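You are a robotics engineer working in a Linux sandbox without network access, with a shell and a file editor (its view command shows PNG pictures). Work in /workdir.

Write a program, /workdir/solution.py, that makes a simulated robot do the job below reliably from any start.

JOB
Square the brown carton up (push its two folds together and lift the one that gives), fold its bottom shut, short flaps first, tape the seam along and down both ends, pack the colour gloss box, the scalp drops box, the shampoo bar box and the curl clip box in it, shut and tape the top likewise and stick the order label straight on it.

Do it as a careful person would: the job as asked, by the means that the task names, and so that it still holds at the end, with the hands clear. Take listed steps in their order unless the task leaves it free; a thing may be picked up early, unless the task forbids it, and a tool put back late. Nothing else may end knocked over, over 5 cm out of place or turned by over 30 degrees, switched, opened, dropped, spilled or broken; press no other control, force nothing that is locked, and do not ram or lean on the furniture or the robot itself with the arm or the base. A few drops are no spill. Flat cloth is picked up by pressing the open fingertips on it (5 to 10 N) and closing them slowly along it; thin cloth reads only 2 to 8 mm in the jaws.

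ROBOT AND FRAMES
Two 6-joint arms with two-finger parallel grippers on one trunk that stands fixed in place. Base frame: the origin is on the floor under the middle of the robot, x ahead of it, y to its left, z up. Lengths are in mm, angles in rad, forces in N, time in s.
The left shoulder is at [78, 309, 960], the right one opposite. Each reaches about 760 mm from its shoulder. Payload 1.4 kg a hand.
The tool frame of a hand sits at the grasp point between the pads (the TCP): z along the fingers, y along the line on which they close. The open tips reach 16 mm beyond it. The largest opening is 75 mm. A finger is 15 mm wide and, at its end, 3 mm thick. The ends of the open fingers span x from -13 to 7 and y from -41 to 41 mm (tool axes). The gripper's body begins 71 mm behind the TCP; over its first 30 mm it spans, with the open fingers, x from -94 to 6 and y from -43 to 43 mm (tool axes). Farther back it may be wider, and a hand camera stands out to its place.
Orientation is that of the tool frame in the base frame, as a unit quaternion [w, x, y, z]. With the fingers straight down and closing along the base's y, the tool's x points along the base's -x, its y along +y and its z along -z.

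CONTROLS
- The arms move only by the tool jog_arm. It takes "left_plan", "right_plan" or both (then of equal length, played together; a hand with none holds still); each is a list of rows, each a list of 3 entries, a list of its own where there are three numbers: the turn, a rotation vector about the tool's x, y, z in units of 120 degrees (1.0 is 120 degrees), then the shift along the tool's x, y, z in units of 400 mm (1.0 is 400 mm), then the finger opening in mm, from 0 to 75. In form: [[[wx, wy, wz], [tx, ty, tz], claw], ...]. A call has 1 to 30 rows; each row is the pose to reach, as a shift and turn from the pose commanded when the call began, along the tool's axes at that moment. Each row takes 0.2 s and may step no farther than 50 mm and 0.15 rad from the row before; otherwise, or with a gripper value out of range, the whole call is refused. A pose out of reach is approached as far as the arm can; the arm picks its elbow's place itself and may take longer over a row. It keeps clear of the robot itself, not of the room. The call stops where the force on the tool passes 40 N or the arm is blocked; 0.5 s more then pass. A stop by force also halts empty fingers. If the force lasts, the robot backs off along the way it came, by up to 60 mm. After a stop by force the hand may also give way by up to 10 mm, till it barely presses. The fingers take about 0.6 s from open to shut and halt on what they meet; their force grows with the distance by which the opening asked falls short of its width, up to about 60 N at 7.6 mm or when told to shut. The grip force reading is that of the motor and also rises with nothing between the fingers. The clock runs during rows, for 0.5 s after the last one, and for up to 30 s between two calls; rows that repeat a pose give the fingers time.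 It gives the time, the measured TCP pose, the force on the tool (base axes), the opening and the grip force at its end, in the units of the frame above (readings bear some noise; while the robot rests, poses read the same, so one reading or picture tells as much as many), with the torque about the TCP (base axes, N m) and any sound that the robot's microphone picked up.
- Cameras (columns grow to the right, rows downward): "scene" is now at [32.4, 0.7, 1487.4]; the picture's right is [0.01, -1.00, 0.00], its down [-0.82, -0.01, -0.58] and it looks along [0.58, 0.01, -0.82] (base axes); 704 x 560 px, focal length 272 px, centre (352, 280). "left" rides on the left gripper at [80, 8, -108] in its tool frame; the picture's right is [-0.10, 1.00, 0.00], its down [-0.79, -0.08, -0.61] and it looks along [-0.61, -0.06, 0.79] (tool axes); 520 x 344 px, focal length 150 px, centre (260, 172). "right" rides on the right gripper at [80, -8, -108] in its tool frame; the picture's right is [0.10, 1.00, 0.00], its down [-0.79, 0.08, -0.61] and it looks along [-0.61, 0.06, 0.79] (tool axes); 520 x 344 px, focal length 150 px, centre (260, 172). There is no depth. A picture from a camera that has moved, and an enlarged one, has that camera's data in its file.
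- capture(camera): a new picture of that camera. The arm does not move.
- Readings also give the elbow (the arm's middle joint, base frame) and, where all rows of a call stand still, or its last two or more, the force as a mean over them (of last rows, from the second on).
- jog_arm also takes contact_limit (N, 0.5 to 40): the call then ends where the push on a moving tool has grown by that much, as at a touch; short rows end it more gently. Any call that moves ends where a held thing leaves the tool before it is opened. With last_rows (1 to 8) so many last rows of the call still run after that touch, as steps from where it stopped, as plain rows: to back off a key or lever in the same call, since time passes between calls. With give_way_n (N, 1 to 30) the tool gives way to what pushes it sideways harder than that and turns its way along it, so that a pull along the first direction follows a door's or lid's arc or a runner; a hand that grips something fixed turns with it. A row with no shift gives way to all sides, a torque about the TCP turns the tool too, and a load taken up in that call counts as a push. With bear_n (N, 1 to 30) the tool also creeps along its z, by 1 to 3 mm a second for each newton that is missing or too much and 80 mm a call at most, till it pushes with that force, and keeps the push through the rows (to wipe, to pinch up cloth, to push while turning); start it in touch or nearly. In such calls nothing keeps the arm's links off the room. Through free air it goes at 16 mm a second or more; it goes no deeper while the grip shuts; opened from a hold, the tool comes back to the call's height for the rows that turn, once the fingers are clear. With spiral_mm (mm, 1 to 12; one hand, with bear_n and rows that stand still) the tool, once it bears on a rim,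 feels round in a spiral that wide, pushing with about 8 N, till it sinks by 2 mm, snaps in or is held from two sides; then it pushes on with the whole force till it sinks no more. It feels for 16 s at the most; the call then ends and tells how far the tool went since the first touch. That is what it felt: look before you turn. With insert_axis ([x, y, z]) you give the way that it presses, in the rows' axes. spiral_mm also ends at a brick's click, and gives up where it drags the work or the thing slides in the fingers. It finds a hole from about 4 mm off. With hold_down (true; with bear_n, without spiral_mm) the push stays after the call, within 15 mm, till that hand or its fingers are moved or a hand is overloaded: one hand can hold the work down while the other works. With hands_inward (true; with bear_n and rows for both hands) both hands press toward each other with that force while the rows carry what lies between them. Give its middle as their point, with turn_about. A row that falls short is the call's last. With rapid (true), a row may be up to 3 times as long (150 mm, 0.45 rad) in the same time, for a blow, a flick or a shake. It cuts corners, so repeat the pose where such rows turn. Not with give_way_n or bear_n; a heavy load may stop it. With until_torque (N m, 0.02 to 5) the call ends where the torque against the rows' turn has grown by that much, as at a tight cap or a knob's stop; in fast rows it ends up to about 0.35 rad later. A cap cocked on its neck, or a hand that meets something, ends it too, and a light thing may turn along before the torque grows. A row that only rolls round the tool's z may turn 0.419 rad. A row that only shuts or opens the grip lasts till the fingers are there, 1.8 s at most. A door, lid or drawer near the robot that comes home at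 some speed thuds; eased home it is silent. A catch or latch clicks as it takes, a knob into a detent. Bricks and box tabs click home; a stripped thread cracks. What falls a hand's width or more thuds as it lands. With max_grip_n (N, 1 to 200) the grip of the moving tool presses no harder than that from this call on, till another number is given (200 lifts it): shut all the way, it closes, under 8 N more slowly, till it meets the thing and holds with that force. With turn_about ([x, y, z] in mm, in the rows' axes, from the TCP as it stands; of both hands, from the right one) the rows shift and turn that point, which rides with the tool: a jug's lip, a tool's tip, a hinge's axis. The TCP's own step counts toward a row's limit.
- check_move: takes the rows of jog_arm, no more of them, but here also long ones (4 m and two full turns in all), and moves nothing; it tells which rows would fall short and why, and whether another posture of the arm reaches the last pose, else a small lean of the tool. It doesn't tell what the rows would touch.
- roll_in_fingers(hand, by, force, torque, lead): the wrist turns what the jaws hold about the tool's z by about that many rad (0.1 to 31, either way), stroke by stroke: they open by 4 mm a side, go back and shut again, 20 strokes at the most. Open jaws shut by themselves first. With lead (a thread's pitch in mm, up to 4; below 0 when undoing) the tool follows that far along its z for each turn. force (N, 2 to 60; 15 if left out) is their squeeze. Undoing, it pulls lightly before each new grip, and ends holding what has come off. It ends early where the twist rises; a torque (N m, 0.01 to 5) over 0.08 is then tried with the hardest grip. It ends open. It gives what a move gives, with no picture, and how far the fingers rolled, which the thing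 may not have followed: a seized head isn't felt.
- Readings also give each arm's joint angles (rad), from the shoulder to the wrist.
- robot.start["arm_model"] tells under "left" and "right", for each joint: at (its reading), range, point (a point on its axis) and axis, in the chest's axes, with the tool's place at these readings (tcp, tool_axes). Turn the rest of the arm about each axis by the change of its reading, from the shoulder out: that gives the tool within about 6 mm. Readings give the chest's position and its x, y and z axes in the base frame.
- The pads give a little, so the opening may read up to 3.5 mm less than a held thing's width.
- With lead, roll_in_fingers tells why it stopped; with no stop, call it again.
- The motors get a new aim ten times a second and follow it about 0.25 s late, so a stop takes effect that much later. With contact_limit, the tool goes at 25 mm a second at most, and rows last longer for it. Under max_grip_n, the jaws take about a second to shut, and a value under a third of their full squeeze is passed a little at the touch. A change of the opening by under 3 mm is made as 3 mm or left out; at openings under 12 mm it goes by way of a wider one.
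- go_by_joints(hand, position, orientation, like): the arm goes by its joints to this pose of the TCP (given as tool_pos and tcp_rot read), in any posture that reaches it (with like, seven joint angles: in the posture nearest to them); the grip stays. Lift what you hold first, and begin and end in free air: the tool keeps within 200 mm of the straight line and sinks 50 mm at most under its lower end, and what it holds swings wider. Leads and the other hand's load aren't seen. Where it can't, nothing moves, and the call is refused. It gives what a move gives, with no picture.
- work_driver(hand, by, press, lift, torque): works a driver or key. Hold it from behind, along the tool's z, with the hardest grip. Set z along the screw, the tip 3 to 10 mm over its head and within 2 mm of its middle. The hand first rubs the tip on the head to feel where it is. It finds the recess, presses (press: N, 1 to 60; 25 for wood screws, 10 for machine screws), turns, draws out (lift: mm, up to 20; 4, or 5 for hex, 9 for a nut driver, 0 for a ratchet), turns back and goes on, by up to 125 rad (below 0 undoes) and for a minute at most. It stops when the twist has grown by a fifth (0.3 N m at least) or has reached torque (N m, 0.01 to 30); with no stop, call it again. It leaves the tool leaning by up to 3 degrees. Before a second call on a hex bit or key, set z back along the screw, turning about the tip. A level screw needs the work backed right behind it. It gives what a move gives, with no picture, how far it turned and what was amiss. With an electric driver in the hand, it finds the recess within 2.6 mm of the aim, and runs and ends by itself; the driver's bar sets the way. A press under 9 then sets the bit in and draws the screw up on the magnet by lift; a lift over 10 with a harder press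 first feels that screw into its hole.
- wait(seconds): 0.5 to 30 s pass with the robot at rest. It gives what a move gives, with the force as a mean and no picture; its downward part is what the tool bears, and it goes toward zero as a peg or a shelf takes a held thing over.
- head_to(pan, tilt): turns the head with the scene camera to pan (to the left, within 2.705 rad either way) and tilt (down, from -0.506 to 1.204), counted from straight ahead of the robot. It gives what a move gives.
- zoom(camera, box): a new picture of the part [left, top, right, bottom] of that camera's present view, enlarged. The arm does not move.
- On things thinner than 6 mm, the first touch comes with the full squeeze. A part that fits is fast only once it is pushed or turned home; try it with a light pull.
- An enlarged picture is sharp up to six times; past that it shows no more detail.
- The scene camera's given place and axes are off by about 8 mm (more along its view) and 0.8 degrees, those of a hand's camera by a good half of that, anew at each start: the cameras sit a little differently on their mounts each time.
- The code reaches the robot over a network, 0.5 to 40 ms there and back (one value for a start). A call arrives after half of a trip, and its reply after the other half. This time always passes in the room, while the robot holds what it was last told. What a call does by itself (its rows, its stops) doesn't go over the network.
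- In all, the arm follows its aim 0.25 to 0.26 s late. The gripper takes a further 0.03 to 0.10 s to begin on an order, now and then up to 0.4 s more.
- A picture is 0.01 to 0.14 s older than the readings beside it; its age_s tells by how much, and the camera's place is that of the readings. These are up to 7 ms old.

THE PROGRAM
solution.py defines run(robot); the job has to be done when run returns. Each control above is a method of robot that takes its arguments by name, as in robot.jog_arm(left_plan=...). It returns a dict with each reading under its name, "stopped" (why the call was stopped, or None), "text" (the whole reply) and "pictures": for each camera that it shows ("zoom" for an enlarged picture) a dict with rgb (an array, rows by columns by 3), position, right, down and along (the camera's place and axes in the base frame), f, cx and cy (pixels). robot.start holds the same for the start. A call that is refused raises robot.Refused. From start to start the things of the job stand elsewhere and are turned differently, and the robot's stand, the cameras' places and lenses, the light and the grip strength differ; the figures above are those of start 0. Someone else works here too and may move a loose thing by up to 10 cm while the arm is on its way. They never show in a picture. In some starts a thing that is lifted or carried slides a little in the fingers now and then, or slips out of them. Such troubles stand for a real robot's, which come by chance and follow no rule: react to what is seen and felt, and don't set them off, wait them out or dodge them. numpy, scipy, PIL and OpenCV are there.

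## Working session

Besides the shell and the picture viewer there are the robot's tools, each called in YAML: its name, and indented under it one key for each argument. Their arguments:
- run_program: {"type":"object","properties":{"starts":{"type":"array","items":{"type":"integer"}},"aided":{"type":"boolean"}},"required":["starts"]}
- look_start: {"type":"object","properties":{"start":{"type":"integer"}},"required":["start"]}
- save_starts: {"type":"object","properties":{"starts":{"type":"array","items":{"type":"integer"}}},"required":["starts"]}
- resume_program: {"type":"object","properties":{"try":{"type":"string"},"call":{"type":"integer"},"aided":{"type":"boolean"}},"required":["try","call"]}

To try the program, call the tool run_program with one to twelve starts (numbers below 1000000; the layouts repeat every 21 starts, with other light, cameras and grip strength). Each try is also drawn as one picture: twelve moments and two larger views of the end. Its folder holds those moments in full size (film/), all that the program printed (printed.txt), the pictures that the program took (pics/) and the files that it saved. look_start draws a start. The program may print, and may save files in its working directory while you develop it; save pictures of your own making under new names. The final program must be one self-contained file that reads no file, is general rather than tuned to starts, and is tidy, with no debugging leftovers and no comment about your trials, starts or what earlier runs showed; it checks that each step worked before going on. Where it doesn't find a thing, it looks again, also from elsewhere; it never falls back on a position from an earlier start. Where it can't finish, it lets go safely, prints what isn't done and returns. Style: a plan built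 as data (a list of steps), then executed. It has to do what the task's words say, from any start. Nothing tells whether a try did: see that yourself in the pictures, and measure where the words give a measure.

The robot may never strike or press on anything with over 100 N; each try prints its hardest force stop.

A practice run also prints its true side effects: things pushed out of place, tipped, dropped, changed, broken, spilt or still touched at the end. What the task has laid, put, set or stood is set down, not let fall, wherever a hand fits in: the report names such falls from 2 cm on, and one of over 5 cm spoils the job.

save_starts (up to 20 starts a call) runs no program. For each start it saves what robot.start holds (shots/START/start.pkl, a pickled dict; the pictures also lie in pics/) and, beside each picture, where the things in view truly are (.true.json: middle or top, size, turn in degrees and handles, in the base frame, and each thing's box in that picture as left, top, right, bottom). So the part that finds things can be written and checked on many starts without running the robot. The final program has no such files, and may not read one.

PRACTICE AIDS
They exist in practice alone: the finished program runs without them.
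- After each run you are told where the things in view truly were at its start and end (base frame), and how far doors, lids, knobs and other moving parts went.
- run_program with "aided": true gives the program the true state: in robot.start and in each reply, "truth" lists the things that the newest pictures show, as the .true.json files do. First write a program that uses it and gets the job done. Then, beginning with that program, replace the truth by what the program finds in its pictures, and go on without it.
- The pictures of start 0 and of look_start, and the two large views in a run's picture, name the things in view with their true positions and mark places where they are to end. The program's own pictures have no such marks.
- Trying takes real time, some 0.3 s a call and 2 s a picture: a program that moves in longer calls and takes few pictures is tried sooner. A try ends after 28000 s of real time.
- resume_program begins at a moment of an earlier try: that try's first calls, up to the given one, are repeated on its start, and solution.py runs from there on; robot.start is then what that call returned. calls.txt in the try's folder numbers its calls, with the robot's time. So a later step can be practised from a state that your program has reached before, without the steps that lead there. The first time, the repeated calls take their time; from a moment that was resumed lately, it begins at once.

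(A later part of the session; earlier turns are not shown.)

```bash
cd /workdir && cat src/10_geometry.py src/20_arms.py
```

```text
"""Makes up a flat carton, packs four boxes in it, tapes it shut and labels it.

Lengths are in mm, forces in N, and angles in degrees except those of the joints.
"""
from dataclasses import dataclass, field, replace
from functools import lru_cache
from itertools import product

import cv2
import numpy as np
from scipy import ndimage, optimize
from scipy.spatial.transform import Rotation

# ---------------------------------------------------------------- geometry

EX, EY, EZ = np.eye(3)
ZERO = np.zeros(3)


class Failed(Exception):
    """A step did not come out as it should."""


def vec(*values):
    return np.array(values, float)


def norm(v):
    return float(np.linalg.norm(v))


def unit(v):
    return np.asarray(v, float) / norm(v)


def sin(degrees):
    return np.sin(np.radians(degrees))


def cos(degrees):
    return np.cos(np.radians(degrees))


def heading(degrees):
    return vec(cos(degrees), sin(degrees), 0)


def azimuth(v):
    return float(np.degrees(np.arctan2(v[1], v[0])))


def wrap(degrees, period=360):
    return (degrees + period / 2) % period - period / 2


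def level(v):
    return vec(v[0], v[1], 0)


def rot(axis, degrees):
    return Rotation.from_rotvec(unit(axis) * np.radians(degrees)).as_matrix()


def rotvec(R):
    return Rotation.from_matrix(R).as_rotvec()


def frame(z, x=None, y=None):
    """Axes with the given z, and x or y as near to the given one as can be."""
    z = unit(z)
    if x is None:
        x = np.cross(y, z)
    x = unit(x - z * (z @ x))
    return np.column_stack([x, np.cross(z, x), z])


@dataclass
class Solid:
    """A box in space: its middle, its axes as columns, and its size along them."""
    centre: np.ndarray
    axes: np.ndarray
    size: np.ndarray

    def at(self, x, y, z):
        return self.centre + self.axes @ vec(x, y, z)

    @property
    def yaw(self):
        return azimuth(self.axes[:, 0])

    def corners(self):
        return self.centre + np.array(list(product((-0.5, 0.5), repeat=3))) * self.size @ self.axes.T

    def outline(self):
        """Points along the edges, as spheres of no size."""
        corners = self.corners()
        points = np.concatenate([np.linspace(corners[i], corners[i | bit], int(side / 20) + 2)
                                 for bit, side in zip((4, 2, 1), self.size) for i in range(8) if not i & bit])
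        return np.column_stack([points, np.zeros(len(points))])


def standing(x, y, floor, yaw, size):
    return Solid(vec(x, y, floor + size[2] / 2), rot(EZ, yaw), vec(*size))


def gaps(spheres, solids):
    """Distance of each sphere (x, y, z, radius) from the nearest of the solids."""
    centres, axes, sizes = (np.array([getattr(s, k) for s in solids]) for k in ("centre", "axes", "size"))
    d = np.abs((spheres[None, :, :3] - centres[:, None]) @ axes) - sizes[:, None] / 2
    return (np.linalg.norm(np.maximum(d, 0), axis=2) + np.minimum(d.max(2), 0)).min(0) - spheres[:, 3]


def clearance(solids, others):
    return float(gaps(np.vstack([solid.outline() for solid in solids]), others).min())


def best_of(options, score):
    """The option that scores highest; score is told the best so far, and may give up on an option that cannot beat it."""
    best, high = None, -np.inf
    for option in options:
        value = score(option, high)
        if value > high:
            best, high = option, value
    return best, high


# ---------------------------------------------------------------- the arms

SIDE = {"left": 1, "right": -1}
OTHER = {"left": "right", "right": "left"}
DOWN = np.diag([-1.0, 1.0, -1.0])
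LOW = vec(-2.583, -1.536, 0.30, -1.536, 0.035, -2.059)
HIGH = vec(3.019, 2.059, 3.054, 1.536, 3.107, 2.059)
STIFFNESS = vec(80, 80, 80, 10, 10, 10)
FRICTION = np.radians([0.42, 1.3, 1.3, 1.4, 1.0, 0.7])
UPPER_ARM, FOREARM, FOREARM_RISE = 264.0, np.hypot(245, 60), np.arctan2(60, 245)
TIP = 16.0
OPEN = 75.0


def shoulder_of(hand):
    return vec(60, 300 * SIDE[hand], 960)


def inverse(hand, p, R):
    """Joint angles for a tool pose; beyond reach the elbow's angle comes out under its limit."""
    s = SIDE[hand]
    z = R[:, 2]
    w = p - 166.3 * z - 44 * R[:, 0] - shoulder_of(hand)
    yaw = np.arctan2(w[1], w[0])
    out, across = vec(np.cos(yaw), np.sin(yaw), 0), vec(-np.sin(yaw), np.cos(yaw), 0)
    pitch = np.arctan2(-z[2], z @ out)
    r, h = np.hypot(w[0], w[1]) - 20 - 74 * np.cos(pitch), w[2] + 74 * np.sin(pitch)
    span = np.hypot(r, h)
    shoulder = np.arctan2(r, h) - np.arccos(np.clip((UPPER_ARM**2 + span**2 - FOREARM**2) / (2 * UPPER_ARM * span), -1, 1))
    fore = FOREARM_RISE - np.arctan2(h - UPPER_ARM * np.cos(shoulder), r - UPPER_ARM * np.sin(shoulder))
    elbow = fore - shoulder + np.pi / 2 - max(0.0, span - UPPER_ARM - FOREARM) / 100
    x0 = -np.sin(pitch) * out - np.cos(pitch) * EZ
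    roll = np.arctan2(-R[:, 1] @ x0, R[:, 0] @ x0)
    return vec(-s * yaw, shoulder, elbow, pitch - fore, np.pi / 2 + s * np.arcsin(np.clip(z @ across, -1, 1)), -s * roll)


def turn_about(axis, angle):
    R, i, j = np.eye(3), (axis + 1) % 3, (axis + 2) % 3
    R[i, i] = R[j, j] = np.cos(angle)
    R[j, i] = np.sin(angle)
    R[i, j] = -R[j, i]
    return R


def chain(hand, q):
    """Tool position and axes, and a point on and the direction of each joint's axis."""
    s = SIDE[hand]
    R0 = turn_about(2, -s * q[0])
    R1 = R0 @ turn_about(1, q[1])
    R2 = R1 @ turn_about(1, q[2] - np.pi / 2)
    R3 = R2 @ turn_about(1, q[3])
    R4 = R3 @ turn_about(2, s * (q[4] - np.pi / 2))
    R5 = R4 @ turn_about(0, -s * q[5])
    base = shoulder_of(hand)
    shoulder = base + 20 * R0[:, 0]
    elbow = shoulder + UPPER_ARM * R1[:, 2]
    wrist = elbow + R2 @ vec(245, 0, 60)
    hub = wrist + 74 * R3[:, 0]
    tcp = hub + R5 @ vec(166.3, 0, -44)
    axes = np.array([-s * EZ, R0[:, 1], R0[:, 1], R0[:, 1], s * R3[:, 2], -s * R4[:, 0]])
    return tcp, np.column_stack([-R5[:, 2], R5[:, 1], R5[:, 0]]), np.array([base, shoulder, elbow, wrist, hub, hub]), axes


def jacobian(hand, q):
    tcp, _, points, axes = chain(hand, q)
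    return np.vstack([np.cross(axes, tcp - points).T / 1000, axes.T])


@dataclass
class Way:
    """A waypoint: TCP position, tool axes, opening, and the force and torque to exert there. None keeps the last."""
    p: np.ndarray = None
    R: np.ndarray = None
    grip: float = None
    force: np.ndarray = None
    torque: np.ndarray = None

    def after(self, last):
        return replace(last, **{k: v for k, v in vars(self).items() if v is not None})

    def toward(self, other, f):
        R = self.R @ Rotation.from_rotvec(rotvec(self.R.T @ other.R) * f).as_matrix()
        return Way(self.p + f * (other.p - self.p), R, other.grip,
                   self.force + f * (other.force - self.force), self.torque + f * (other.torque - self.torque))

    def moved(self, shift, force=None):
        return replace(self, p=self.p + shift, force=self.force if force is None else force)

    @property
    def tip(self):
        return self.p + TIP * self.R[:, 2]


def tip_at(point, R, grip=0.0, force=ZERO):
    return Way(point - TIP * R[:, 2], R, grip, force, np.cross(TIP * R[:, 2], force) / 1000)


@dataclass
class Load:
    """What a hand holds, in tool axes: its weight, its centre of mass and spheres that wrap it."""
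    weight: float = 0.0
    centre: np.ndarray = field(default_factory=lambda: ZERO)
    spheres: np.ndarray = field(default_factory=lambda: np.empty((0, 4)))


@lru_cache(maxsize=None)
def hand_spheres(hand, grip):
    """Spheres that wrap the fingers (from the tips on), the gripper and its camera, in tool axes."""
    finger = [(-3, 2, 11, 6), (-3, 3, 0, 8), (-5, 5, -15, 10), (-6, 7, -34, 12), (-24, 7, -38, 11), (-8, 11, -56, 15), (-34, 11, -58, 15), (-60, 9, -63, 12)]
    fingers = [(x, s * (grip / 2 + y), z, r) for x, y, z, r in finger for s in (1, -1)]
    body = [(x, y, -88, 22) for x in (-76, -44, -12) for y in (-26, 0, 26)]
    motor = [(-44, 0, -125, 36), (-44, 0, -166, 40)]
    camera = [(80, 8 * SIDE[hand], -108, 20), (52, 4 * SIDE[hand], -112, 14), (22, 0, -112, 16)]
    return np.array(fingers + body + motor + camera, float)


class Arm:
    """One arm's true state, and what its soft joints must be told to get where they should be.

    Its true joint angles lie by zero off their readings, and the whole arm by shift off its drawing.
    """

    def __init__(self, hand, reading, zero=np.zeros(6), shift=ZERO):
        self.hand, self.zero, self.shift = hand, zero, shift
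        self.read(reading)
        self.command = self.q.copy()
        self.band = np.array([-FRICTION, FRICTION])
        self.sense = np.zeros(6, int)
        self.load = Load()
        self.goal = Way(self.p, self.R, OPEN, ZERO, ZERO)

    def read(self, reading):
        self.q = np.delete(reading[self.hand + "_joint angles"], 2) + self.zero
        self.p, self.R = self.pose(self.q)
        self.width = reading[self.hand + "_width"]

    def pose(self, q):
        p, R = chain(self.hand, q)[:2]
        return p + self.shift, R

    def solve(self, way):
        return inverse(self.hand, way.p - self.shift, way.R)

    def within(self, q, room):
        return np.clip(q, LOW + self.zero + room, HIGH + self.zero - room)

    def margin(self, way):
        """How far the joint nearest to a limit is from it at this waypoint."""
        q = self.solve(way) - self.zero
        return float(min((q - LOW).min(), (HIGH - q).min()))

    @property
    def tip(self):
        return self.p + TIP * self.R[:, 2]

    def spheres(self, q, grip):
        tcp, R, (_, shoulder, elbow, wrist, _, _), _ = chain(self.hand, q)
        local = np.vstack([hand_spheres(self.hand, round(grip)), self.load.spheres])
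        links = [(*(wrist + f * (elbow - wrist)), 48) for f in (0, 0.25, 0.5, 0.75, 1)] + [(*(elbow + shoulder) / 2, 50)]
        return np.vstack([np.column_stack([tcp + local[:, :3] @ R.T, local[:, 3]]), links]) + np.r_[self.shift, 0]

    def spheres_at(self, way):
        return self.spheres(self.solve(way), way.grip)

    def give(self, way, q):
        """How far the joints yield to the load and to the force wanted."""
        up = self.load.weight * EZ
        wrench = np.r_[way.force + up, way.torque + np.cross(way.R @ self.load.centre / 1000, up)]
        return jacobian(self.hand, q).T @ wrench / STIFFNESS

    def commands(self, ways):
        """Joint commands that lead the waypoints by what friction and force take."""
        at, out = self.q.copy(), []
        for way in ways:
            q = self.solve(way)
            moves = np.abs(q - at) > 0.0015
            self.sense = np.where(moves, np.sign(q - at), self.sense).astype(int)
            at = np.where(moves, q, at)
            lead = np.where(self.sense > 0, self.band[1], np.where(self.sense < 0, self.band[0], 0))
            out.append(self.within(at + lead + self.give(way, q), 0.015))
        return out

    def learn(self, before):
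        """After a move through free air: take the lag of each joint that slid as its friction."""
        lag = self.command - self.q - self.give(self.goal, self.q)
        short = (self.solve(self.goal) - self.q) * self.sense > 0
        for j, sense in enumerate(self.sense):
            if sense and (short[j] or abs(self.q[j] - before[j]) > 0.003):
                self.band[int(sense > 0), j] = sense * np.clip(sense * lag[j], 0, 2.2 * FRICTION[j])

    def miss(self):
        return norm(self.p - self.goal.p), np.degrees(norm(rotvec(self.R.T @ self.goal.R)))


def apart(a, b):
    """The gap between two sets of spheres."""
    return float((np.linalg.norm(a[:, None, :3] - b[None, :, :3], axis=2) - a[:, None, 3] - b[None, :, 3]).min())


class Router:
    """Finds a way through free air for one arm, in joint space."""
    STRIDE = 0.06

    def __init__(self, arm, goal, solids, other=None):
        self.arm, self.solids, self.other = arm, solids, other
        self.clear = 28.0
        self.grips = {arm.goal.grip, goal.grip}
        self.start, self.end = arm.solve(arm.goal), arm.solve(goal)
        self.ends = [(s[:, :3], self.gaps(s)) for s in map(self.spheres, (self.start, self.end))]

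    def spheres(self, q):
        return np.vstack([self.arm.spheres(q, grip) for grip in self.grips])

    def gaps(self, spheres):
        gap = gaps(spheres, self.solids)
        if self.other is not None:
            between = np.linalg.norm(spheres[:, None, :3] - self.other[None, :, :3], axis=2) - self.other[None, :, 3]
            gap = np.minimum(gap, between.min(1) - spheres[:, 3])
        return gap

    def free(self, q):
        """Clear of everything; near either end of the way, by as little as the end itself is."""
        spheres = self.spheres(q)
        need = np.min([gap - 4 + 0.15 * np.linalg.norm(spheres[:, :3] - at, axis=1) for at, gap in self.ends], 0)
        return bool((self.gaps(spheres) >= np.minimum(need, self.clear)).all())

    def line(self, a, b):
        n = int(np.abs(b - a).max() / self.STRIDE) + 1
        return [a + (b - a) * k / n for k in range(1, n + 1)]

    def open(self, *nodes):
        return all(self.free(q) for a, b in zip(nodes, nodes[1:]) for q in self.line(a, b))

    def retreats(self, q):
        """Postures that lie a clear stretch up or back from this one."""
        p, R = self.arm.pose(q)
        shifts = [d * r for r in (50, 110, 180) for d in (EZ, -R[:, 2], unit(EZ - R[:, 2]))]
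        postures = (self.arm.within(self.arm.solve(Way(p + shift, R)), 0.1) for shift in shifts)
        return [q] + [r for r in postures if self.open(q, r)]

    def nodes(self):
        if self.open(self.start, self.end):
            return [self.start, self.end]
        firsts, lasts = self.retreats(self.start), self.retreats(self.end)

        def length(vias):
            return np.abs(np.diff([self.start, *vias, self.end], axis=0)).max(1).sum()

        for vias in sorted(product(firsts, lasts), key=length)[:40]:
            if self.open(*vias):
                return [self.start, *vias, self.end]
        rng = np.random.default_rng(0)
        for spread in np.linspace(0.2, 1.0, 250):
            a, b = firsts[rng.integers(len(firsts))], lasts[rng.integers(len(lasts))]
            via = self.arm.within(a + rng.random() * (b - a) + spread * rng.normal(size=6) * vec(0.7, 0.6, 0.6, 0.8, 0.6, 0.4), 0.1)
            if self.free(via) and self.open(a, via, b):
                return [self.start, a, via, b, self.end]
        return None

    def path(self):
        nodes = self.nodes()
        if nodes is None:
            self.clear = 10.0
            nodes = self.nodes()
        return nodes and [q for a, b in zip(nodes, nodes[1:]) if norm(b - a) > 1e-6 for q in self.line(a, b)] + [self.end]


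class Body:
    """Moves the two arms."""

    def __init__(self, robot):
        self.robot = robot
        self.last = robot.start
        self.arms = {hand: Arm(hand, self.last) for hand in SIDE}
        self.left, self.right = self.arms["left"], self.arms["right"]

    def take(self, reply):
        self.last = reply
        for arm in self.arms.values():
            arm.read(reply)
        return reply

    def wait(self, seconds):
        self.take(self.robot.wait(seconds=seconds))

    def play(self, rows, **options):
        """Send joint commands with openings, cut up to suit the limits of a row and of a call."""
        def told(h, q):
            return chain(h, q - self.arms[h].zero)[:2]

        poses = {h: [told(h, self.arms[h].command) + (None, self.arms[h].command)] for h in rows}
        for row in zip(*rows.values()):
            parts = 1
            for h, (q, _) in zip(rows, row):
                (p, R), (p0, R0) = told(h, q), poses[h][-1][:2]
                parts = max(parts, int(norm(p - p0) / 46) + 1, int(norm(rotvec(R0.T @ R)) / 0.14) + 1)
            for h, (q, grip) in zip(rows, row):
                poses[h] += [told(h, part) + (grip, part) for part in np.linspace(poses[h][-1][3], q, parts + 1)[1:]]
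        done, total = 0, len(poses[next(iter(rows))]) - 1
        while done < total:
            end = done + 1
            while end < min(done + 30, total) and all(np.trace(ps[done][1].T @ ps[end + 1][1]) > -0.5 for ps in poses.values()):
                end += 1
            plans = {}
            for h, ps in poses.items():
                p0, R0 = ps[done][:2]
                plans[h + "_plan"] = [[(rotvec(R0.T @ R) / np.radians(120)).tolist(), (R0.T @ (p - p0) / 400).tolist(), float(grip)]
                                      for p, R, grip, _ in ps[done + 1:end + 1]]
            stopped = self.take(self.robot.jog_arm(**plans, **options))["stopped"]
            for h, ps in poses.items():
                self.arms[h].command = self.arms[h].q.copy() if stopped else ps[end][3]
            if stopped:
                return False
            done = end
        return True

    def move(self, left=None, right=None, step=35, turn=7, hold=0, exact=0, **options):
        """Straight from waypoint to waypoint, by at most step and turn a row; with exact, set right at the end so many times."""
        paths = {}
        for h, ways in (("left", left), ("right", right)):
            if ways is not None:
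                paths[h] = [self.arms[h].goal]
                for way in ways if isinstance(ways, list) else [ways]:
                    paths[h].append(way.after(paths[h][-1]))
        fine = {h: [] for h in paths}
        for i in range(1, max(map(len, paths.values()))):
            legs = {h: (path[min(i - 1, len(path) - 1)], path[min(i, len(path) - 1)]) for h, path in paths.items()}
            n = max(int(max(norm(b.p - a.p) / step, np.degrees(norm(rotvec(a.R.T @ b.R))) / turn, norm(b.force - a.force) / 3) - 1e-6) + 1
                    for a, b in legs.values())
            for h, (a, b) in legs.items():
                fine[h] += [a.toward(b, k / n) for k in range(1, n + 1)]
        for _ in range(exact + 1):
            before, rows = {h: self.arms[h].q.copy() for h in fine}, {}
            for h, ways in fine.items():
                ways = ways + ways[-1:] * max(hold, 2 if exact else 0)
                rows[h] = list(zip(self.arms[h].commands(ways), (way.grip for way in ways)))
                self.arms[h].goal = ways[-1]
            if not self.play(rows, **options):
                return False
            if exact:
                for h in fine:
                    self.arms[h].learn(before[h])
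            if all(off < 1.5 and turned < 0.7 for off, turned in (self.arms[h].miss() for h in fine)):
                break
            fine = {h: ways[-1:] for h, ways in fine.items()}
        return True

    def follow(self, paths, goals, exact):
        """Along paths in joint space, all ending together."""
        n = max(len(path) for path in paths.values()) * 2 // 3 + 1
        ways = {}
        for h, path in paths.items():
            ways[h] = [Way(*self.arms[h].pose(path[int(np.ceil(len(path) * k / n)) - 1]), goals[h].grip if 3 * k > n else None, ZERO, ZERO)
                       for k in range(1, n)] + [goals[h]]
        if not self.move(**ways, step=46, turn=8, exact=exact) or any(self.arms[h].miss()[0] > 30 for h in paths):
            raise Failed("an arm was held up on its way")

    def travel(self, solids, exact=0, **goals):
        """Through free air, round the solids and round each other."""
        goals = {h: way.after(replace(self.arms[h].goal, force=ZERO, torque=ZERO)) for h, way in goals.items()}
        now = {h: arm.spheres_at(arm.goal) for h, arm in self.arms.items()}
        if len(goals) == 2:
            paths = {h: Router(self.arms[h], goals[h], solids).path() for h in goals}
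            if all(paths.values()):
                spheres = [[self.arms[h].spheres(path[int(f * (len(path) - 1))], goals[h].grip) for h, path in paths.items()]
                           for f in np.linspace(0, 1, 25)]
                between = [apart(*pair) for pair in spheres]
                if min(between) >= min(35, between[0] - 2, between[-1] - 2):
                    return self.follow(paths, goals, exact)
        for order in (list(goals), list(goals)[::-1])[:len(goals)]:
            there, paths = dict(now), {}
            for h in order:
                paths[h] = Router(self.arms[h], goals[h], solids, there[OTHER[h]]).path()
                there[h] = self.arms[h].spheres_at(goals[h])
            if all(paths.values()):
                for h in order:
                    self.follow({h: paths[h]}, goals, exact)
                return None
        raise Failed("no free way for the arm")

    def ease(self, hand, stations, enough=-np.inf):
        """How comfortably the arm takes these waypoints, each among its solids: 1 with room to spare, 0 at a limit or in touch.

        The fingertips may touch, and the rest of the fingers needs less room than the hand.
        """
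        ease = min(self.arms[hand].margin(way) for way, _ in stations) / 0.3
        for way, solids in stations:
            if ease > enough and solids:
                gap = gaps(self.arms[hand].spheres_at(way), solids)
                ease = min(ease, gap[6:16].min() / 12, gap[16:].min() / 25)
        return ease
```

```bash
cd /workdir && cat src/30_things.py src/60_job.py src/70_carton.py src/72_flaps.py
```

```text
# ---------------------------------------------------------------- the things of the job

TABLE = 740.0
LENGTH, WIDTH, HEIGHT, BOARD, FLAP = 220.0, 150.0, 96.0, 3.5, 76.0
WALLS = ("front", "right", "back", "left")
BOTTOM, TOP = -1, 1
BOXES = {"colour gloss box": (36, 125, 36), "scalp drops box": (36, 100, 36), "shampoo bar box": (50, 70, 30), "curl clip box": (45, 65, 25)}
TRUNK = [standing(0, 0, 0, 0, (100, 100, 1550)), standing(10, 0, 832, 0, (304, 864, 29))]


@dataclass
class Carton:
    """Its axes run along the front wall from right to left, from front to back, and from bottom to top.

    The angle between its walls is 2 when it is flat; a flap's angle is 0 in line with its wall and 90 when shut.
    """
    centre: np.ndarray
    axes: np.ndarray
    angle: float = 90.0
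    flaps: dict = field(default_factory=lambda: dict.fromkeys(product(WALLS, (BOTTOM, TOP)), 0.0))

    @property
    def along(self):
        return self.axes[:, 0]

    def creases(self):
        """The middles of the four creases between the walls, from the front wall's left end round."""
        long, short = LENGTH * self.along, WIDTH * (sin(self.angle) * self.axes[:, 1] - cos(self.angle) * self.along)
        return [self.centre + (i * long + j * short) / 2 for i, j in ((1, -1), (-1, -1), (-1, 1), (1, 1))]

    def wall(self, name):
        """A wall, with its x along it, its y inward and its z toward the top."""
        k = WALLS.index(name)
        a, b = (self.creases() * 2)[k:k + 2]
        axes = frame(self.axes[:, 2], x=a - b)
        return Solid((a + b) / 2 - axes[:, 1] * BOARD / 2, axes, vec(norm(a - b), BOARD, HEIGHT - (0, 8)[k % 2]))

    def hinge(self, name, end):
        """The middle of a flap's crease, the way its wall runs on from there, and the way inward."""
        wall = self.wall(name)
        return wall.at(0, 0, end * wall.size[2] / 2), end * wall.axes[:, 2], wall.axes[:, 1]

    def on_flap(self, name, end, angle, radius, off=0.0):
        """A point so far from a flap's crease and so far off its outer face, with the flap at this angle."""
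        point, on, inward = self.hinge(name, end)
        return point + radius * (cos(angle) * on + sin(angle) * inward) + (BOARD / 2 + off) * (sin(angle) * on - cos(angle) * inward)

    def flap(self, name, end):
        wall, point = self.wall(name), self.hinge(name, end)[0]
        middle = self.on_flap(name, end, self.flaps[name, end], FLAP / 2, -BOARD / 2)
        return Solid(middle, frame(middle - point, x=wall.axes[:, 0]), vec(wall.size[0] - 4, BOARD, FLAP))

    def solids(self):
        return [self.wall(name) for name in WALLS] + [self.flap(*key) for key in self.flaps]

    def floor(self):
        return min(solid.corners()[:, 2].min() for solid in self.solids())

    def put(self, xy, axes=None, **changes):
        """The same carton at rest on the table somewhere else."""
        there = replace(self, centre=vec(xy[0], xy[1], 0), axes=self.axes if axes is None else axes, **changes)
        return replace(there, centre=there.centre + (TABLE - there.floor()) * EZ)

    def folded(self, names, end, angle):
        return replace(self, flaps={**self.flaps, **{(name, end): angle for name in names}})

    def sheared(self, angle):
        """At another angle, with the front wall where it is."""
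        there = replace(self, angle=angle)
        return replace(there, centre=self.centre + self.creases()[0] - there.creases()[0])


# ---------------------------------------------------------------- the job

class Job:
    """What is known of the table, and the means to look and to move."""

    def __init__(self, robot):
        self.body = Body(robot)
        self.things = {}
        self.carton = None

    def solids(self, *without):
        return TRUNK + [solid for name, solid in self.things.items() if name not in without] + ([] if "carton" in without else self.carton.solids())

    def travel(self, exact=0, without=(), **goals):
        self.body.travel(self.solids(*without), exact, **goals)

    def aim(self, hand, stations, wanted, within, grip=0.0, across=None):
        """Tool axes, pointing about as wanted, with which the fingertips reach all these points, each among its solids, in comfort."""
        base = frame(wanted, x=unit(np.cross(wanted, vec(0.3, 0.9, 0.1))))
        leans = [(0, 0)] + list(product(np.linspace(0, within, 4)[1:], range(0, 360, 45)))
        best = (-np.inf, None)
        for lean, side in leans:
            z = base @ vec(sin(lean) * cos(side), sin(lean) * sin(side), cos(lean))
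            options = [frame(z, y=s * across) for s in (1, -1)] if across is not None else [rot(z, roll) @ frame(z, x=base[:, 0]) for roll in range(0, 360, 30)]
            for R in options:
                if 1 - lean / 150 > best[0]:
                    score = min(self.body.ease(hand, [(tip_at(p, R, grip), solids) for p, solids in stations], best[0]), 1) - lean / 150
                    best = max(best, (score, R), key=lambda pair: pair[0])
        log("aim", hand, round(best[0], 2), best[1][:, 2].round(2).tolist(), best[1][:, 0].round(2).tolist())
        return best[1]


# ---------------------------------------------------------------- squaring and turning the carton

class Squaring:
    """The hands' places for squaring a flat carton: the left one pins the ledge by which the lower layer's flap
    stands out, and so holds the left fold, while the right one pushes the right fold toward it and lifts it."""

    def __init__(self, flat):
        self.along = along = unit(level(flat.along))
        self.away = away = np.cross(along, EZ)
        left_fold, self.hinge = (level(crease) + TABLE * EZ for crease in flat.creases()[:2])
        self.ledge = left_fold - 115 * along - (HEIGHT / 2 + FLAP) * away
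        self.pin = frame(0.75 * away - 0.4 * along - EZ, y=away)
        self.slant = frame(0.3 * away + 0.7 * along - 0.7 * EZ, x=-away)

    def pinning(self, depth, height, force=ZERO):
        return tip_at(self.ledge + depth * self.away + height * EZ, self.pin, force=force)

    def pushing(self, angle, radius, tilt=None, push=0.0, height=0.0):
        R = self.slant if tilt is None else frame(sin(tilt) * self.along - cos(tilt) * EZ, x=-self.away)
        point = self.hinge + radius * (sin(angle) * EZ - cos(angle) * self.along) + height * EZ
        return tip_at(point, R, force=push * (self.along + EZ / 3))


def clear_the_way(job):
    """Slide the flat carton to where it can be squared and bent past square without touching anything."""
    flat, around = job.carton, job.solids("carton")
    loose = job.solids("carton", "table")

    def score(shift, high):
        there = flat.put(flat.centre[:2] + shift[:2], rot(EZ, shift[2] - azimuth(flat.along)) @ flat.axes)
        plan, cost = Squaring(there), norm(shift[:2]) / 400 + abs(shift[2] - azimuth(flat.along)) / 200
        ease = min(1.0, (plan.ledge[0] - job.edge) / 15)
        checks = (lambda: job.body.ease("right", [(plan.pushing(0, 166, 25), around), (plan.pushing(21, 141, 45), around), (plan.pushing(137, 110), around)]),
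                  lambda: job.body.ease("left", [(plan.pinning(-8, 4), around)]),
                  lambda: min(clearance(there.sheared(angle).solids(), loose) for angle in (2, 135)) / 8)
        for check in checks:
            if ease - cost > high:
                ease = min(ease, check())
        return ease - cost

    shifts = sorted(product(range(-60, 101, 10), range(-90, 91, 10), range(75, 111, 5)), key=lambda s: norm(s[:2]))
    shift, ease = best_of(shifts, score)
    log('spot', shift, round(ease, 2))
    goal = flat.put(flat.centre[:2] + shift[:2], rot(EZ, shift[2] - azimuth(flat.along)) @ flat.axes)
    if norm(shift[:2]) > 0 or abs(shift[2] - azimuth(flat.along)) > 3:
        slide(job, goal, {"left": (115, 5, -15), "right": (-115, 5, -15)})


def slide(job, goal, spots):
    """Drag the carton over the table with a fingertip on each of two spots, given in its own axes."""
    body, start = job.body, job.carton
    twist = wrap(azimuth(goal.along) - azimuth(start.along))
    course = {h: [start.centre + f * (goal.centre - start.centre) + rot(EZ, f * twist) @ start.axes @ spot for f in np.linspace(0, 1, 5)]
              for h, spot in spots.items()}
    R = {h: job.aim(h, [(points[0], job.solids()), (points[-1], job.solids("carton"))], -EZ, 36) for h, points in course.items()}
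    job.travel(**{h: tip_at(points[0] + 35 * EZ, R[h]) for h, points in course.items()})
    body.move(**{h: tip_at(points[0] + 8 * EZ, R[h]) for h, points in course.items()}, exact=1)
    body.move(**{h: tip_at(points[0], R[h], force=-6 * EZ) for h, points in course.items()}, hold=1, tag='press')
    body.move(**{h: [tip_at(b, R[h], force=2.5 * unit(b - a + 1e-6) - 6 * EZ) for a, b in zip(points, points[1:])] for h, points in course.items()},
              step=6, hold=1, tag='slid')
    body.move(**{h: [tip_at(points[-1], R[h]), tip_at(points[-1] + 40 * EZ, R[h])] for h, points in course.items()})
    job.carton = goal
    log('goal', goal.centre); see(job, 'slid')


def square_up(job):
    body, flat = job.body, job.carton
    plan = Squaring(flat)
    job.travel(left=plan.pinning(-12, 35), right=plan.pushing(0, 166, 25, height=35))
    body.move(plan.pinning(-8, 10), plan.pushing(0, 166, 25, height=10), exact=1)
    body.move(plan.pinning(-8, 0, -2 * EZ), plan.pushing(0, 166, 25, height=-6), hold=2, tag='table')
    table = body.left.tip[2] - TABLE
    for depth in (-8, 1, 5, 8):
        body.move(plan.pinning(depth, table + 6), exact=3)
    body.move(plan.pinning(8, table + 3, 2 * plan.away - 12 * EZ), hold=2, tag='press')
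    peek(job, body.left.tip, 70, 'left')
    body.move(right=plan.pushing(0, 142, 25, 2, height=-6), step=4, hold=2, tag='touch')
    body.move(right=[plan.pushing(angle, 141, tilt, 3) for angle, tilt in ((6, 25), (13, 32), (21, 45))], step=3, turn=2, hold=1, tag='lift')
    see(job, 'lifted')
    body.move(right=[plan.pushing(angle, radius, push=push) for angle, radius, push in ((30, 135, 3), (42, 125, 3), (60, 120, 1), (80, 120, 1), (100, 120, 1))],
              step=8, turn=3)
    body.move(right=[plan.pushing(120, 112), plan.pushing(137, 110)], step=8, hold=2, tag='over')
    see(job, 'over')
    peek(job, body.left.tip, 70, 'left')
    body.wait(6)
    body.move(right=[plan.pushing(angle, 110) for angle in (120, 100, 80, 60)], step=12)
    body.move([plan.pinning(8, 15), plan.pinning(-35, 30)], plan.pushing(60, 150), step=15)
    job.carton = flat.sheared(85)
    see(job, 'rest')


def on_flap(flap, hold, grip):
    """The jaws on a flap: so far along it, slanted so much in its plane, and with the camera to this side."""
    shift, slant, side = hold
    along, normal, out = flap.axes.T
    return Way(flap.at(shift, 0, 10), frame(sin(slant) * along - cos(slant) * out, y=side * normal), grip, ZERO, ZERO)


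def stand_up(job, xy, yaw):
    """Take the lying carton by the upper of its near flaps and lead it over its far edge, to stand at this place."""
    body, start = job.body, job.carton
    end = TOP if start.axes[0, 2] < 0 else BOTTOM
    key = ("back" if start.axes[2, 1] > 0 else "front", end)
    axis = unit(np.cross(EZ, -end * start.axes[:, 2]))
    twist = wrap(yaw - azimuth(axis))
    goal = start.put(xy, rot(EZ, twist) @ rot(axis, 90) @ start.axes)
    away = np.cross(heading(yaw), EZ)
    first, last = start.hinge(*key)[0], goal.hinge(*key)[0]
    apex = np.degrees(np.arctan2(last[2] - TABLE, WIDTH + BOARD))
    radius = np.hypot(last[2] - TABLE, WIDTH + BOARD)

    def station(turned, led, lift):
        share = min(turned / (apex - 5), 1)
        there = start.put(xy, rot(EZ, share * twist) @ rot(axis, turned) @ start.axes).folded([key[0]], end, turned - led)
        crease = first + share * (last - 0.85 * radius * (sin(90 - apex) - sin(max(turned, apex - 5) - apex)) * away - first)
        return replace(there, centre=there.centre + level(crease - there.hinge(*key)[0]) + lift * EZ)

    course = [station(0, 12, 0), station(15, 40, 10), station(30, 70, 18), station(apex - 5, 95, 20), station(apex + 10, 100, 2),
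              station((apex + 100) / 2, 98, -3), station(82, 94, -3), station(90, 90, -2)]
    among = [(c.flap(*key), job.solids("carton") + [s for s in c.solids() if norm(s.centre - c.flap(*key).centre) > 1]) for c in course[:1] + course[2:5] + course[-1:]]

    def ease(choice):
        hand, *hold = choice
        stations = [(on_flap(flap, hold, 50 if k in (0, 4) else 4), solids) for k, (flap, solids) in enumerate(among)]
        return min(body.ease(hand, stations), 1) - abs(hold[0]) / 500 - abs(hold[1]) / 500

    hand, *hold = max(product(SIDE, (-50, -25, 0, 25, 50), range(-60, 61, 5), (1, -1)), key=ease)
    log('hold', hand, hold, round(ease((hand, *hold)), 2))
    take = on_flap(course[0].flap(*key), hold, 50)
    job.travel(**{hand: take.moved(-70 * take.R[:, 2])})
    body.move(**{hand: take}, step=15, exact=1)
    see(job, 'ready', keep=False)
    body.move(**{hand: Way(grip=0.0)}, hold=6, max_grip_n=25, tag='clamped')
    see(job, 'clamped', keep=False)
    for c in course[1:]:
        body.move(**{hand: on_flap(c.flap(*key), hold, 0.0)}, step=14, turn=5, tag='led')
        job.carton = c; see(job, 'led', keep=False)
    body.move(**{hand: Way(grip=50.0)}, hold=2, max_grip_n=200)
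    free = body.arms[hand].goal
    body.move(**{hand: free.moved(-70 * free.R[:, 2])}, step=20)
    see(job, 'free')


def on_faces(carton, name, end, angles, radius, push):
    """Points on a flap's outer face as it folds, each with the force that folds it."""
    points = [carton.on_flap(name, end, angle, radius, 3) for angle in angles]
    return [(p, push * unit(p - carton.on_flap(name, end, angle, radius, 10))) for p, angle in zip(points, angles)]


def fold_pair(job, names, end, angle, seconds):
    """Fold two facing flaps at once, one with each hand, so that their pushes balance."""
    body, carton = job.body, job.carton
    names = sorted(names, key=lambda name: -carton.wall(name).centre[1])
    R, course = {}, {}
    for hand, name in zip(SIDE, names):
        first = carton.flaps[name, end]
        angles = np.linspace(first, angle, 8)
        course[hand] = on_faces(carton, name, end, angles, 52, 1.5)
        rest = job.solids("carton") + [carton.flap(*key) for key in carton.flaps if key[0] not in names]
        stations = [(course[hand][k][0], rest + carton.folded(names, end, angles[k]).solids()) for k in (0, 3, 7)]
        R[hand] = job.aim(hand, stations, 0.45 * carton.hinge(name, end)[2] - EZ, 24)
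    ready = {h: tip_at(c[0][0] - 14 * unit(c[0][1]), R[h]) for h, c in course.items()}
    job.travel(exact=1, **ready)
    for k in (3, 6, 8):
        body.move(**{h: [tip_at(p, R[h], force=f) for p, f in c[k - 3 + (k == 8):k]] for h, c in course.items()}, step=8, hold=1, tag='fold')
        see(job, 'folding', 420, keep=False)
    body.wait(seconds)
    body.move(**{h: [tip_at(p, R[h]) for p, _ in c[:2:-1]] + [tip_at(c[3][0] + 60 * EZ, R[h])] for h, c in course.items()}, step=15)
    see(job, 'let go', 420)
```

```bash
cd /workdir && cat dev/harness.py dev/mk.sh dev/x1.py dev/x4.py dev/last.sh dev/fake.py
```

```text
# ================================================================ development harness
import pickle, base64, time, traceback, json
np.set_printoptions(precision=1, suppress=True, linewidth=200)


def log(*a):
    with open('out.txt', 'a') as f: print(*a, file=f)


class Proxy:
    def __init__(self, robot, n=0):
        self.r, self.n, self.start, self.Refused = robot, n, robot.start, robot.Refused
        self.truth = robot.start.get('truth'); self.read = {k: list(map(float, np.atleast_1d(v))) for k, v in robot.start.items() if k.startswith(('left_', 'right_'))}
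    def __getattr__(self, name):
        f = getattr(self.r, name)
        def call(**k):
            self.n += 1
            out = f(**k)
            if 'left_tool_pos' in out: self.read = {k: list(map(float, np.atleast_1d(v))) for k, v in out.items() if k.startswith(('left_', 'right_'))}
            if name in ('capture', 'zoom'):
                self.truth = out.get('truth')
                with open('truth.jsonl', 'a') as g: g.write(json.dumps(dict(n=self.n, call=name, args=k, read=self.read, truth=self.truth)) + '\n')
            if out.get('stopped'): log('  STOP', self.n, out['stopped'])
            return out
        return call
    def __reduce__(self): return (dict, ())


_move = Body.move
def move(self, left=None, right=None, tag='', **k):
    for h, ws in (('left', left), ('right', right)):
        if ws is not None:
            last = self.arms[h].goal; m = 9
            for w in ws if isinstance(ws, list) else [ws]:
                last = w.after(last); m = min(m, self.arms[h].margin(last))
            if m < 0.04: log('  !! reach', tag, h, round(m, 2))
    ok = _move(self, left, right, **k)
    if tag:
        for h, ws in (('left', left), ('right', right)):
            a = self.arms[h]
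            if ws is not None: log(f"  {tag} #{self.robot.n} t={self.last['t']} {h[0]} tip={a.tip} e={a.p - a.goal.p} re={np.degrees(rotvec(a.R @ a.goal.R.T))} w={a.width}")
    return ok
Body.move = move


_nodes = Router.nodes
def nodes(self):
    out = _nodes(self)
    if out is None: log('  no route', self.arm.hand, [(int(g.argmin()), round(float(g.min()))) for _, g in self.ends], len(self.retreats(self.start)), len(self.retreats(self.end)), self.start.round(2).tolist(), self.end.round(2).tolist())
    return out
Router.nodes = nodes


def project(pic, X):
    d = np.asarray(X, float) - pic["position"]
    z = d @ pic["along"]
    return np.stack([pic["cx"] + pic["f"] * (d @ pic["right"]) / z, pic["cy"] + pic["f"] * (d @ pic["down"]) / z], -1)


def peek(job, X, size, cam='scene'):
    """zoom picture round X"""
    robot = job.body.robot
    if cam != 'scene' or getattr(job, '_scene', None) is None:
        base = robot.capture(camera=cam)['pictures'][cam]
        base = dict(base, shape=base['rgb'].shape, rgb=None)
        if cam == 'scene': job._scene = base
    else: base = job._scene
    u, v = project(base, X); H, W = base['shape'][:2]
    w = min(W, size * base['f'] / ((np.array(X) - base['position']) @ base['along'])); h = w * H / W
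    u = np.clip(u, w / 2, W - w / 2); v = np.clip(v, h / 2, H - h / 2)
    return robot.zoom(camera=cam, box=[int(u - w / 2), int(v - h / 2), int(u + w / 2), int(v + h / 2)])['pictures']['zoom']


def true_carton(truth, prior):
    T = {t['name'].replace('brown carton', '').strip(): t for t in truth if t['name'].startswith('brown carton')}
    c = replace(prior, flaps=dict(prior.flaps))
    for w in ('right', 'left', 'back'):
        if w + ' wall' in T: c.angle = T[w + ' wall']['now'] if w != 'back' else 180 - T['back wall']['now']
    for (w, e) in c.flaps:
        k = f"{w} {'top' if e > 0 else 'bottom'} flap"
        if k in T: c.flaps[w, e] = T[k]['now']
    def at(x): return replace(c, centre=c.centre + x[:3], axes=Rotation.from_rotvec(x[3:] / 100).as_matrix() @ c.axes)
    def res(x):
        m = at(x); r = [x * 0.01]
        for w in WALLS:
            k = '' if w == 'front' else w + ' wall'
            if k in T: r.append(m.wall(w).centre - T[k]['centre'])
            for e in (-1, 1):
                k = f"{w} {'top' if e > 0 else 'bottom'} flap"
                if k in T: r.append(m.hinge(w, e)[0] - T[k]['pivot'])
        return np.concatenate(r)
    s = optimize.least_squares(res, np.zeros(6))
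    return at(s.x), float(np.abs(s.fun).max()), T


def see(job, tag='', size=620, keep=True):
    peek(job, job.carton.centre, size)
    c, err, T = true_carton(job.body.robot.truth, job.carton)
    fl = ' '.join(f"{k.split()[0][0]}{k.split()[1][0]}={t['now']:.0f}" for k, t in sorted(T.items()) if 'flap' in k)
    up = c.axes[:, np.argmax(np.abs(c.axes[2]))]; up = up * np.sign(up[2])
    log(f"  SEE {tag} #{job.body.robot.n} c={c.centre} psi={azimuth(c.along):.1f} up={(up[:2]*57.3)} ang={c.angle:.1f} {fl} err={err:.1f}")
    if keep: job.carton = c
    return c


def true_survey(job):
    robot = job.body.robot
    for h, zero, shift in (('left', (0.69, 0.35, -0.49, -4.44, 1.61, -0.68), (-18, 1.5, 2.7)), ('right', (0.46, 0.35, -0.09, 2.05, 1.33, -0.91), (10, 1, 4.1))):
        job.body.arms[h].__init__(h, job.body.last, np.radians(zero), vec(*shift))
    job.body.take(robot.head_to(pan=-0.3, tilt=0.95))
    job.body.travel(TRUNK + [standing(800, 0, 0, 0, (1100, 2000, 800))], left=Way(vec(300, 430, 960), DOWN, OPEN), right=Way(vec(200, -560, 960), rot(EZ, -45) @ DOWN, OPEN))
    truth = robot.capture(camera='scene')['truth']
    T = {t['name']: t for t in robot.start['truth'] + truth}
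    log({k: (t.get('centre'), t.get('size'), t.get('yaw')) for k, t in T.items() if not k.startswith('brown carton ')})
    for k in list(BOXES) + ['label feeder', 'carton leaflet', 'red tape gun']:
        if k in T: job.things[k] = Solid(vec(*T[k]['centre']), rot(EZ, T[k]['yaw']), vec(*T[k]['size']))
    g = job.things.pop('red tape gun', Solid(vec(464, -536, 769), rot(EZ, 10), vec(307, 125, 58))); job.gun = g
    for k, (c, size) in dict(handle=((-89, -17.5, 0), (128, 22, 40)), roll=((36, 9, 0), (100, 100, 58)), head=((110, -35, 0), (87, 55, 58))).items(): job.things['gun ' + k] = Solid(g.at(*c), g.axes, vec(*size))
    job.things.setdefault('carton leaflet', standing(769, -240, TABLE, -90, (420, 193, 265)))
    job.edge = 254; job.things['table'] = standing(job.edge + 400, 0, TABLE - 40, 0, (800, 2000, 40))
    a = heading(T['brown carton']['yaw'] + 180)
    prior = Carton(vec(*T['brown carton']['centre']) - 75 * a, np.column_stack([a, EZ, np.cross(a, EZ)]), 2.0)
    job.carton = true_carton(list(T.values()), prior)[0]


def run(robot):
    g = globals()
    first = 0
    if g.get('STATE'):
        first, n, job = pickle.loads(base64.b64decode(STATE))
        job = thaw(job); job.body.robot = Proxy(robot, n)
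        job.body.last = dict(job.body.last)
    else:
        job = Job(Proxy(robot))
    names = [s[0] for s in STEPS]
    if isinstance(first, str): first = names.index(first) + 1
    for name, step, *args in STEPS[first:]:
        t0 = time.process_time()
        try:
            step(job, *args)
        except Exception:
            log(traceback.format_exc()[-900:]); print('failed in', name); return
        log(f"== {name} done #{job.body.robot.n} t={job.body.last['t']} cpu={time.process_time() - t0:.1f}")
        job.body.last = {k: v for k, v in job.body.last.items() if k not in ('pictures', 'truth', 'arm_model')}
        with open(f'state_{name}.txt', 'w') as f:
            f.write(f"{job.body.robot.n} " + base64.b64encode(pickle.dumps((name, job.body.robot.n, freeze(job)))).decode())


def freeze(o):
    if isinstance(o, Proxy): return None
    if isinstance(o, np.ndarray): return ('__array__', o.tolist(), o.shape, str(o.dtype))
    if isinstance(o, dict): return {k: freeze(v) for k, v in o.items()}
    if isinstance(o, list): return [freeze(v) for v in o]
    if isinstance(o, tuple): return tuple(freeze(v) for v in o)
    if isinstance(o, np.generic): return o.item()
    if type(o).__name__ in globals() and hasattr(o, '__dict__'): return ('__obj__', type(o).__name__, freeze(vars(o)))
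    return o


def thaw(o):
    if isinstance(o, tuple) and o and isinstance(o[0], str) and o[0] == '__array__': return np.array(o[1], o[3]).reshape(o[2])
    if isinstance(o, tuple) and o and isinstance(o[0], str) and o[0] == '__obj__':
        x = object.__new__(globals()[o[1]]); x.__dict__.update(thaw(o[2]))
        if isinstance(x, Body): x.left, x.right = x.arms['left'], x.arms['right']
        return x
    if isinstance(o, dict): return {k: thaw(v) for k, v in o.items()}
    if isinstance(o, list): return [thaw(v) for v in o]
    if isinstance(o, tuple): return tuple(thaw(v) for v in o)
    return o

#!/bin/bash
# mk.sh experiment.py [run step] : solution.py = src/* + harness + experiment (+ the state after that step of that run)
cd /workdir
cat src/[1-8]*.py dev/harness.py $1 > solution.py
if [ -n "$2" ]; then d=$(ls -d runs/$2*); read n s < $d/state_$3.txt; echo "STATE='$s'" >> solution.py; echo "resume $(basename $d) call $n: $(grep "^$n " $d/calls.txt)"; fi
python3 -m py_compile solution.py; date
def park(job):
    job.travel(right=Way(vec(250, -520, 960), rot(EZ, -45) @ DOWN))
STEPS=[('survey',true_survey),('clear',clear_the_way),('square',square_up),('park',park),('turn1',stand_up,(450,-150),105)]
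def park(job):
    job.travel(right=Way(vec(250, -520, 960), rot(EZ, -45) @ DOWN))
def look(job):
    job.body.wait(5); see(job,'later',420)
STEPS=[('turn1',None),('short',fold_pair,('left','right'),BOTTOM,125,3),('look',look)]
#!/bin/bash
# usage: last.sh ncols scale [first count] ; montage of zooms of last run
d=$(ls -d /workdir/runs/*/ | tail -1); [ -n "$RUN" ] && d=/workdir/runs/$RUN/
python3 - "$d" "$@" <<'PY'
import sys,glob,os
from PIL import Image, ImageDraw
d=sys.argv[1]; n=int(sys.argv[2]); s=float(sys.argv[3])
fs=sorted(glob.glob(d+'pics/*zoom.png'))
if len(sys.argv)>4:
    a=int(sys.argv[4]); fs=fs[a:]
    if len(sys.argv)>5: fs=fs[:int(sys.argv[5])]
w=int(704*s); h=max(int(w*Image.open(f).height/Image.open(f).width) for f in fs)
W=Image.new('RGB',(w*n,h*((len(fs)+n-1)//n)))
for j,f in enumerate(fs):
    im=Image.open(f).convert("RGB"); im=im.rotate(180) if im.width==520 and os.environ.get("FLIP") else im; im=im.resize((w,int(im.height*w/im.width)),Image.LANCZOS); ImageDraw.Draw(im).text((3,3),f.split('/')[-1][:-9],fill=(0,255,255))
    W.paste(im,(w*(j%n),h*(j//n)))
W.save('/workdir/v/a.png'); print(d,len(fs))
PY
"""Dry run of solution.py on a perfect, empty robot: checks plans and reach without the simulator."""
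import sys, pickle, os, json, numpy as np
from scipy.spatial.transform import Rotation
os.makedirs('/tmp/fake', exist_ok=True); os.chdir('/tmp/fake')
if os.path.exists('out.txt'): os.remove('out.txt')
G = {'__name__': 'solution'}
import types; M = types.ModuleType('solution'); sys.modules['solution'] = M; G = M.__dict__
exec(compile(open('/workdir/solution.py').read(), 'solution.py', 'exec'), G)
class Fake:
    class Refused(Exception): pass
    def __init__(s, k):
        s.start = pickle.load(open(f'/workdir/shots/{k}/start.pkl', 'rb')); s.t = 0
        d = json.load(open(f'/workdir/shots/{k}/pics/000_scene.true.json')); s.start['truth'] = d if isinstance(d, list) else d['things']
    def reply(s):
        b = s.body; out = dict(t=round(s.t, 1), stopped=None, text='')
        for h, a in b.arms.items():
            q = np.clip(a.solve(a.goal) - a.zero, G['LOW'], G['HIGH']); p, R = G['chain'](h, q)[:2]; x, y, z, w = Rotation.from_matrix(R).as_quat()
            out.update({h + '_tool_pos': p, h + '_tcp_rot': [w, x, y, z], h + '_joint angles': np.insert(q, 2, 0), h + '_width': a.goal.grip, h + '_force': [0, 0, 0]})
        return out
    def jog_arm(s, **k): s.t += 0.5 + 0.2 * len(k.get('left_plan') or k.get('right_plan')); return s.reply()
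    def wait(s, seconds): s.t += seconds; return s.reply()
    def head_to(s, **k): s.t += 1; return s.reply()
    def capture(s, camera): return dict(truth=s.start['truth'], pictures=s.start['pictures'])
f = Fake(int(sys.argv[1]) if len(sys.argv) > 1 else 12)
_play = G['Body'].play
def play(self, *a, **k): f.body = self; return _play(self, *a, **k)
G['Body'].play = play
_init = G['Body'].__init__
def init(self, r): _init(self, r); f.body = self
G['Body'].__init__ = init
_thaw = G['thaw']
def thaw(o):
    x = _thaw(o)
    if isinstance(x, G['Body']): f.body = x
    return x
G['thaw'] = thaw
G['peek'] = lambda *a, **k: None
G['see'] = lambda job, *a, **k: job.carton
G['Arm'].learn = lambda *a: None
G['run'](f)
print(open('out.txt').read())
```

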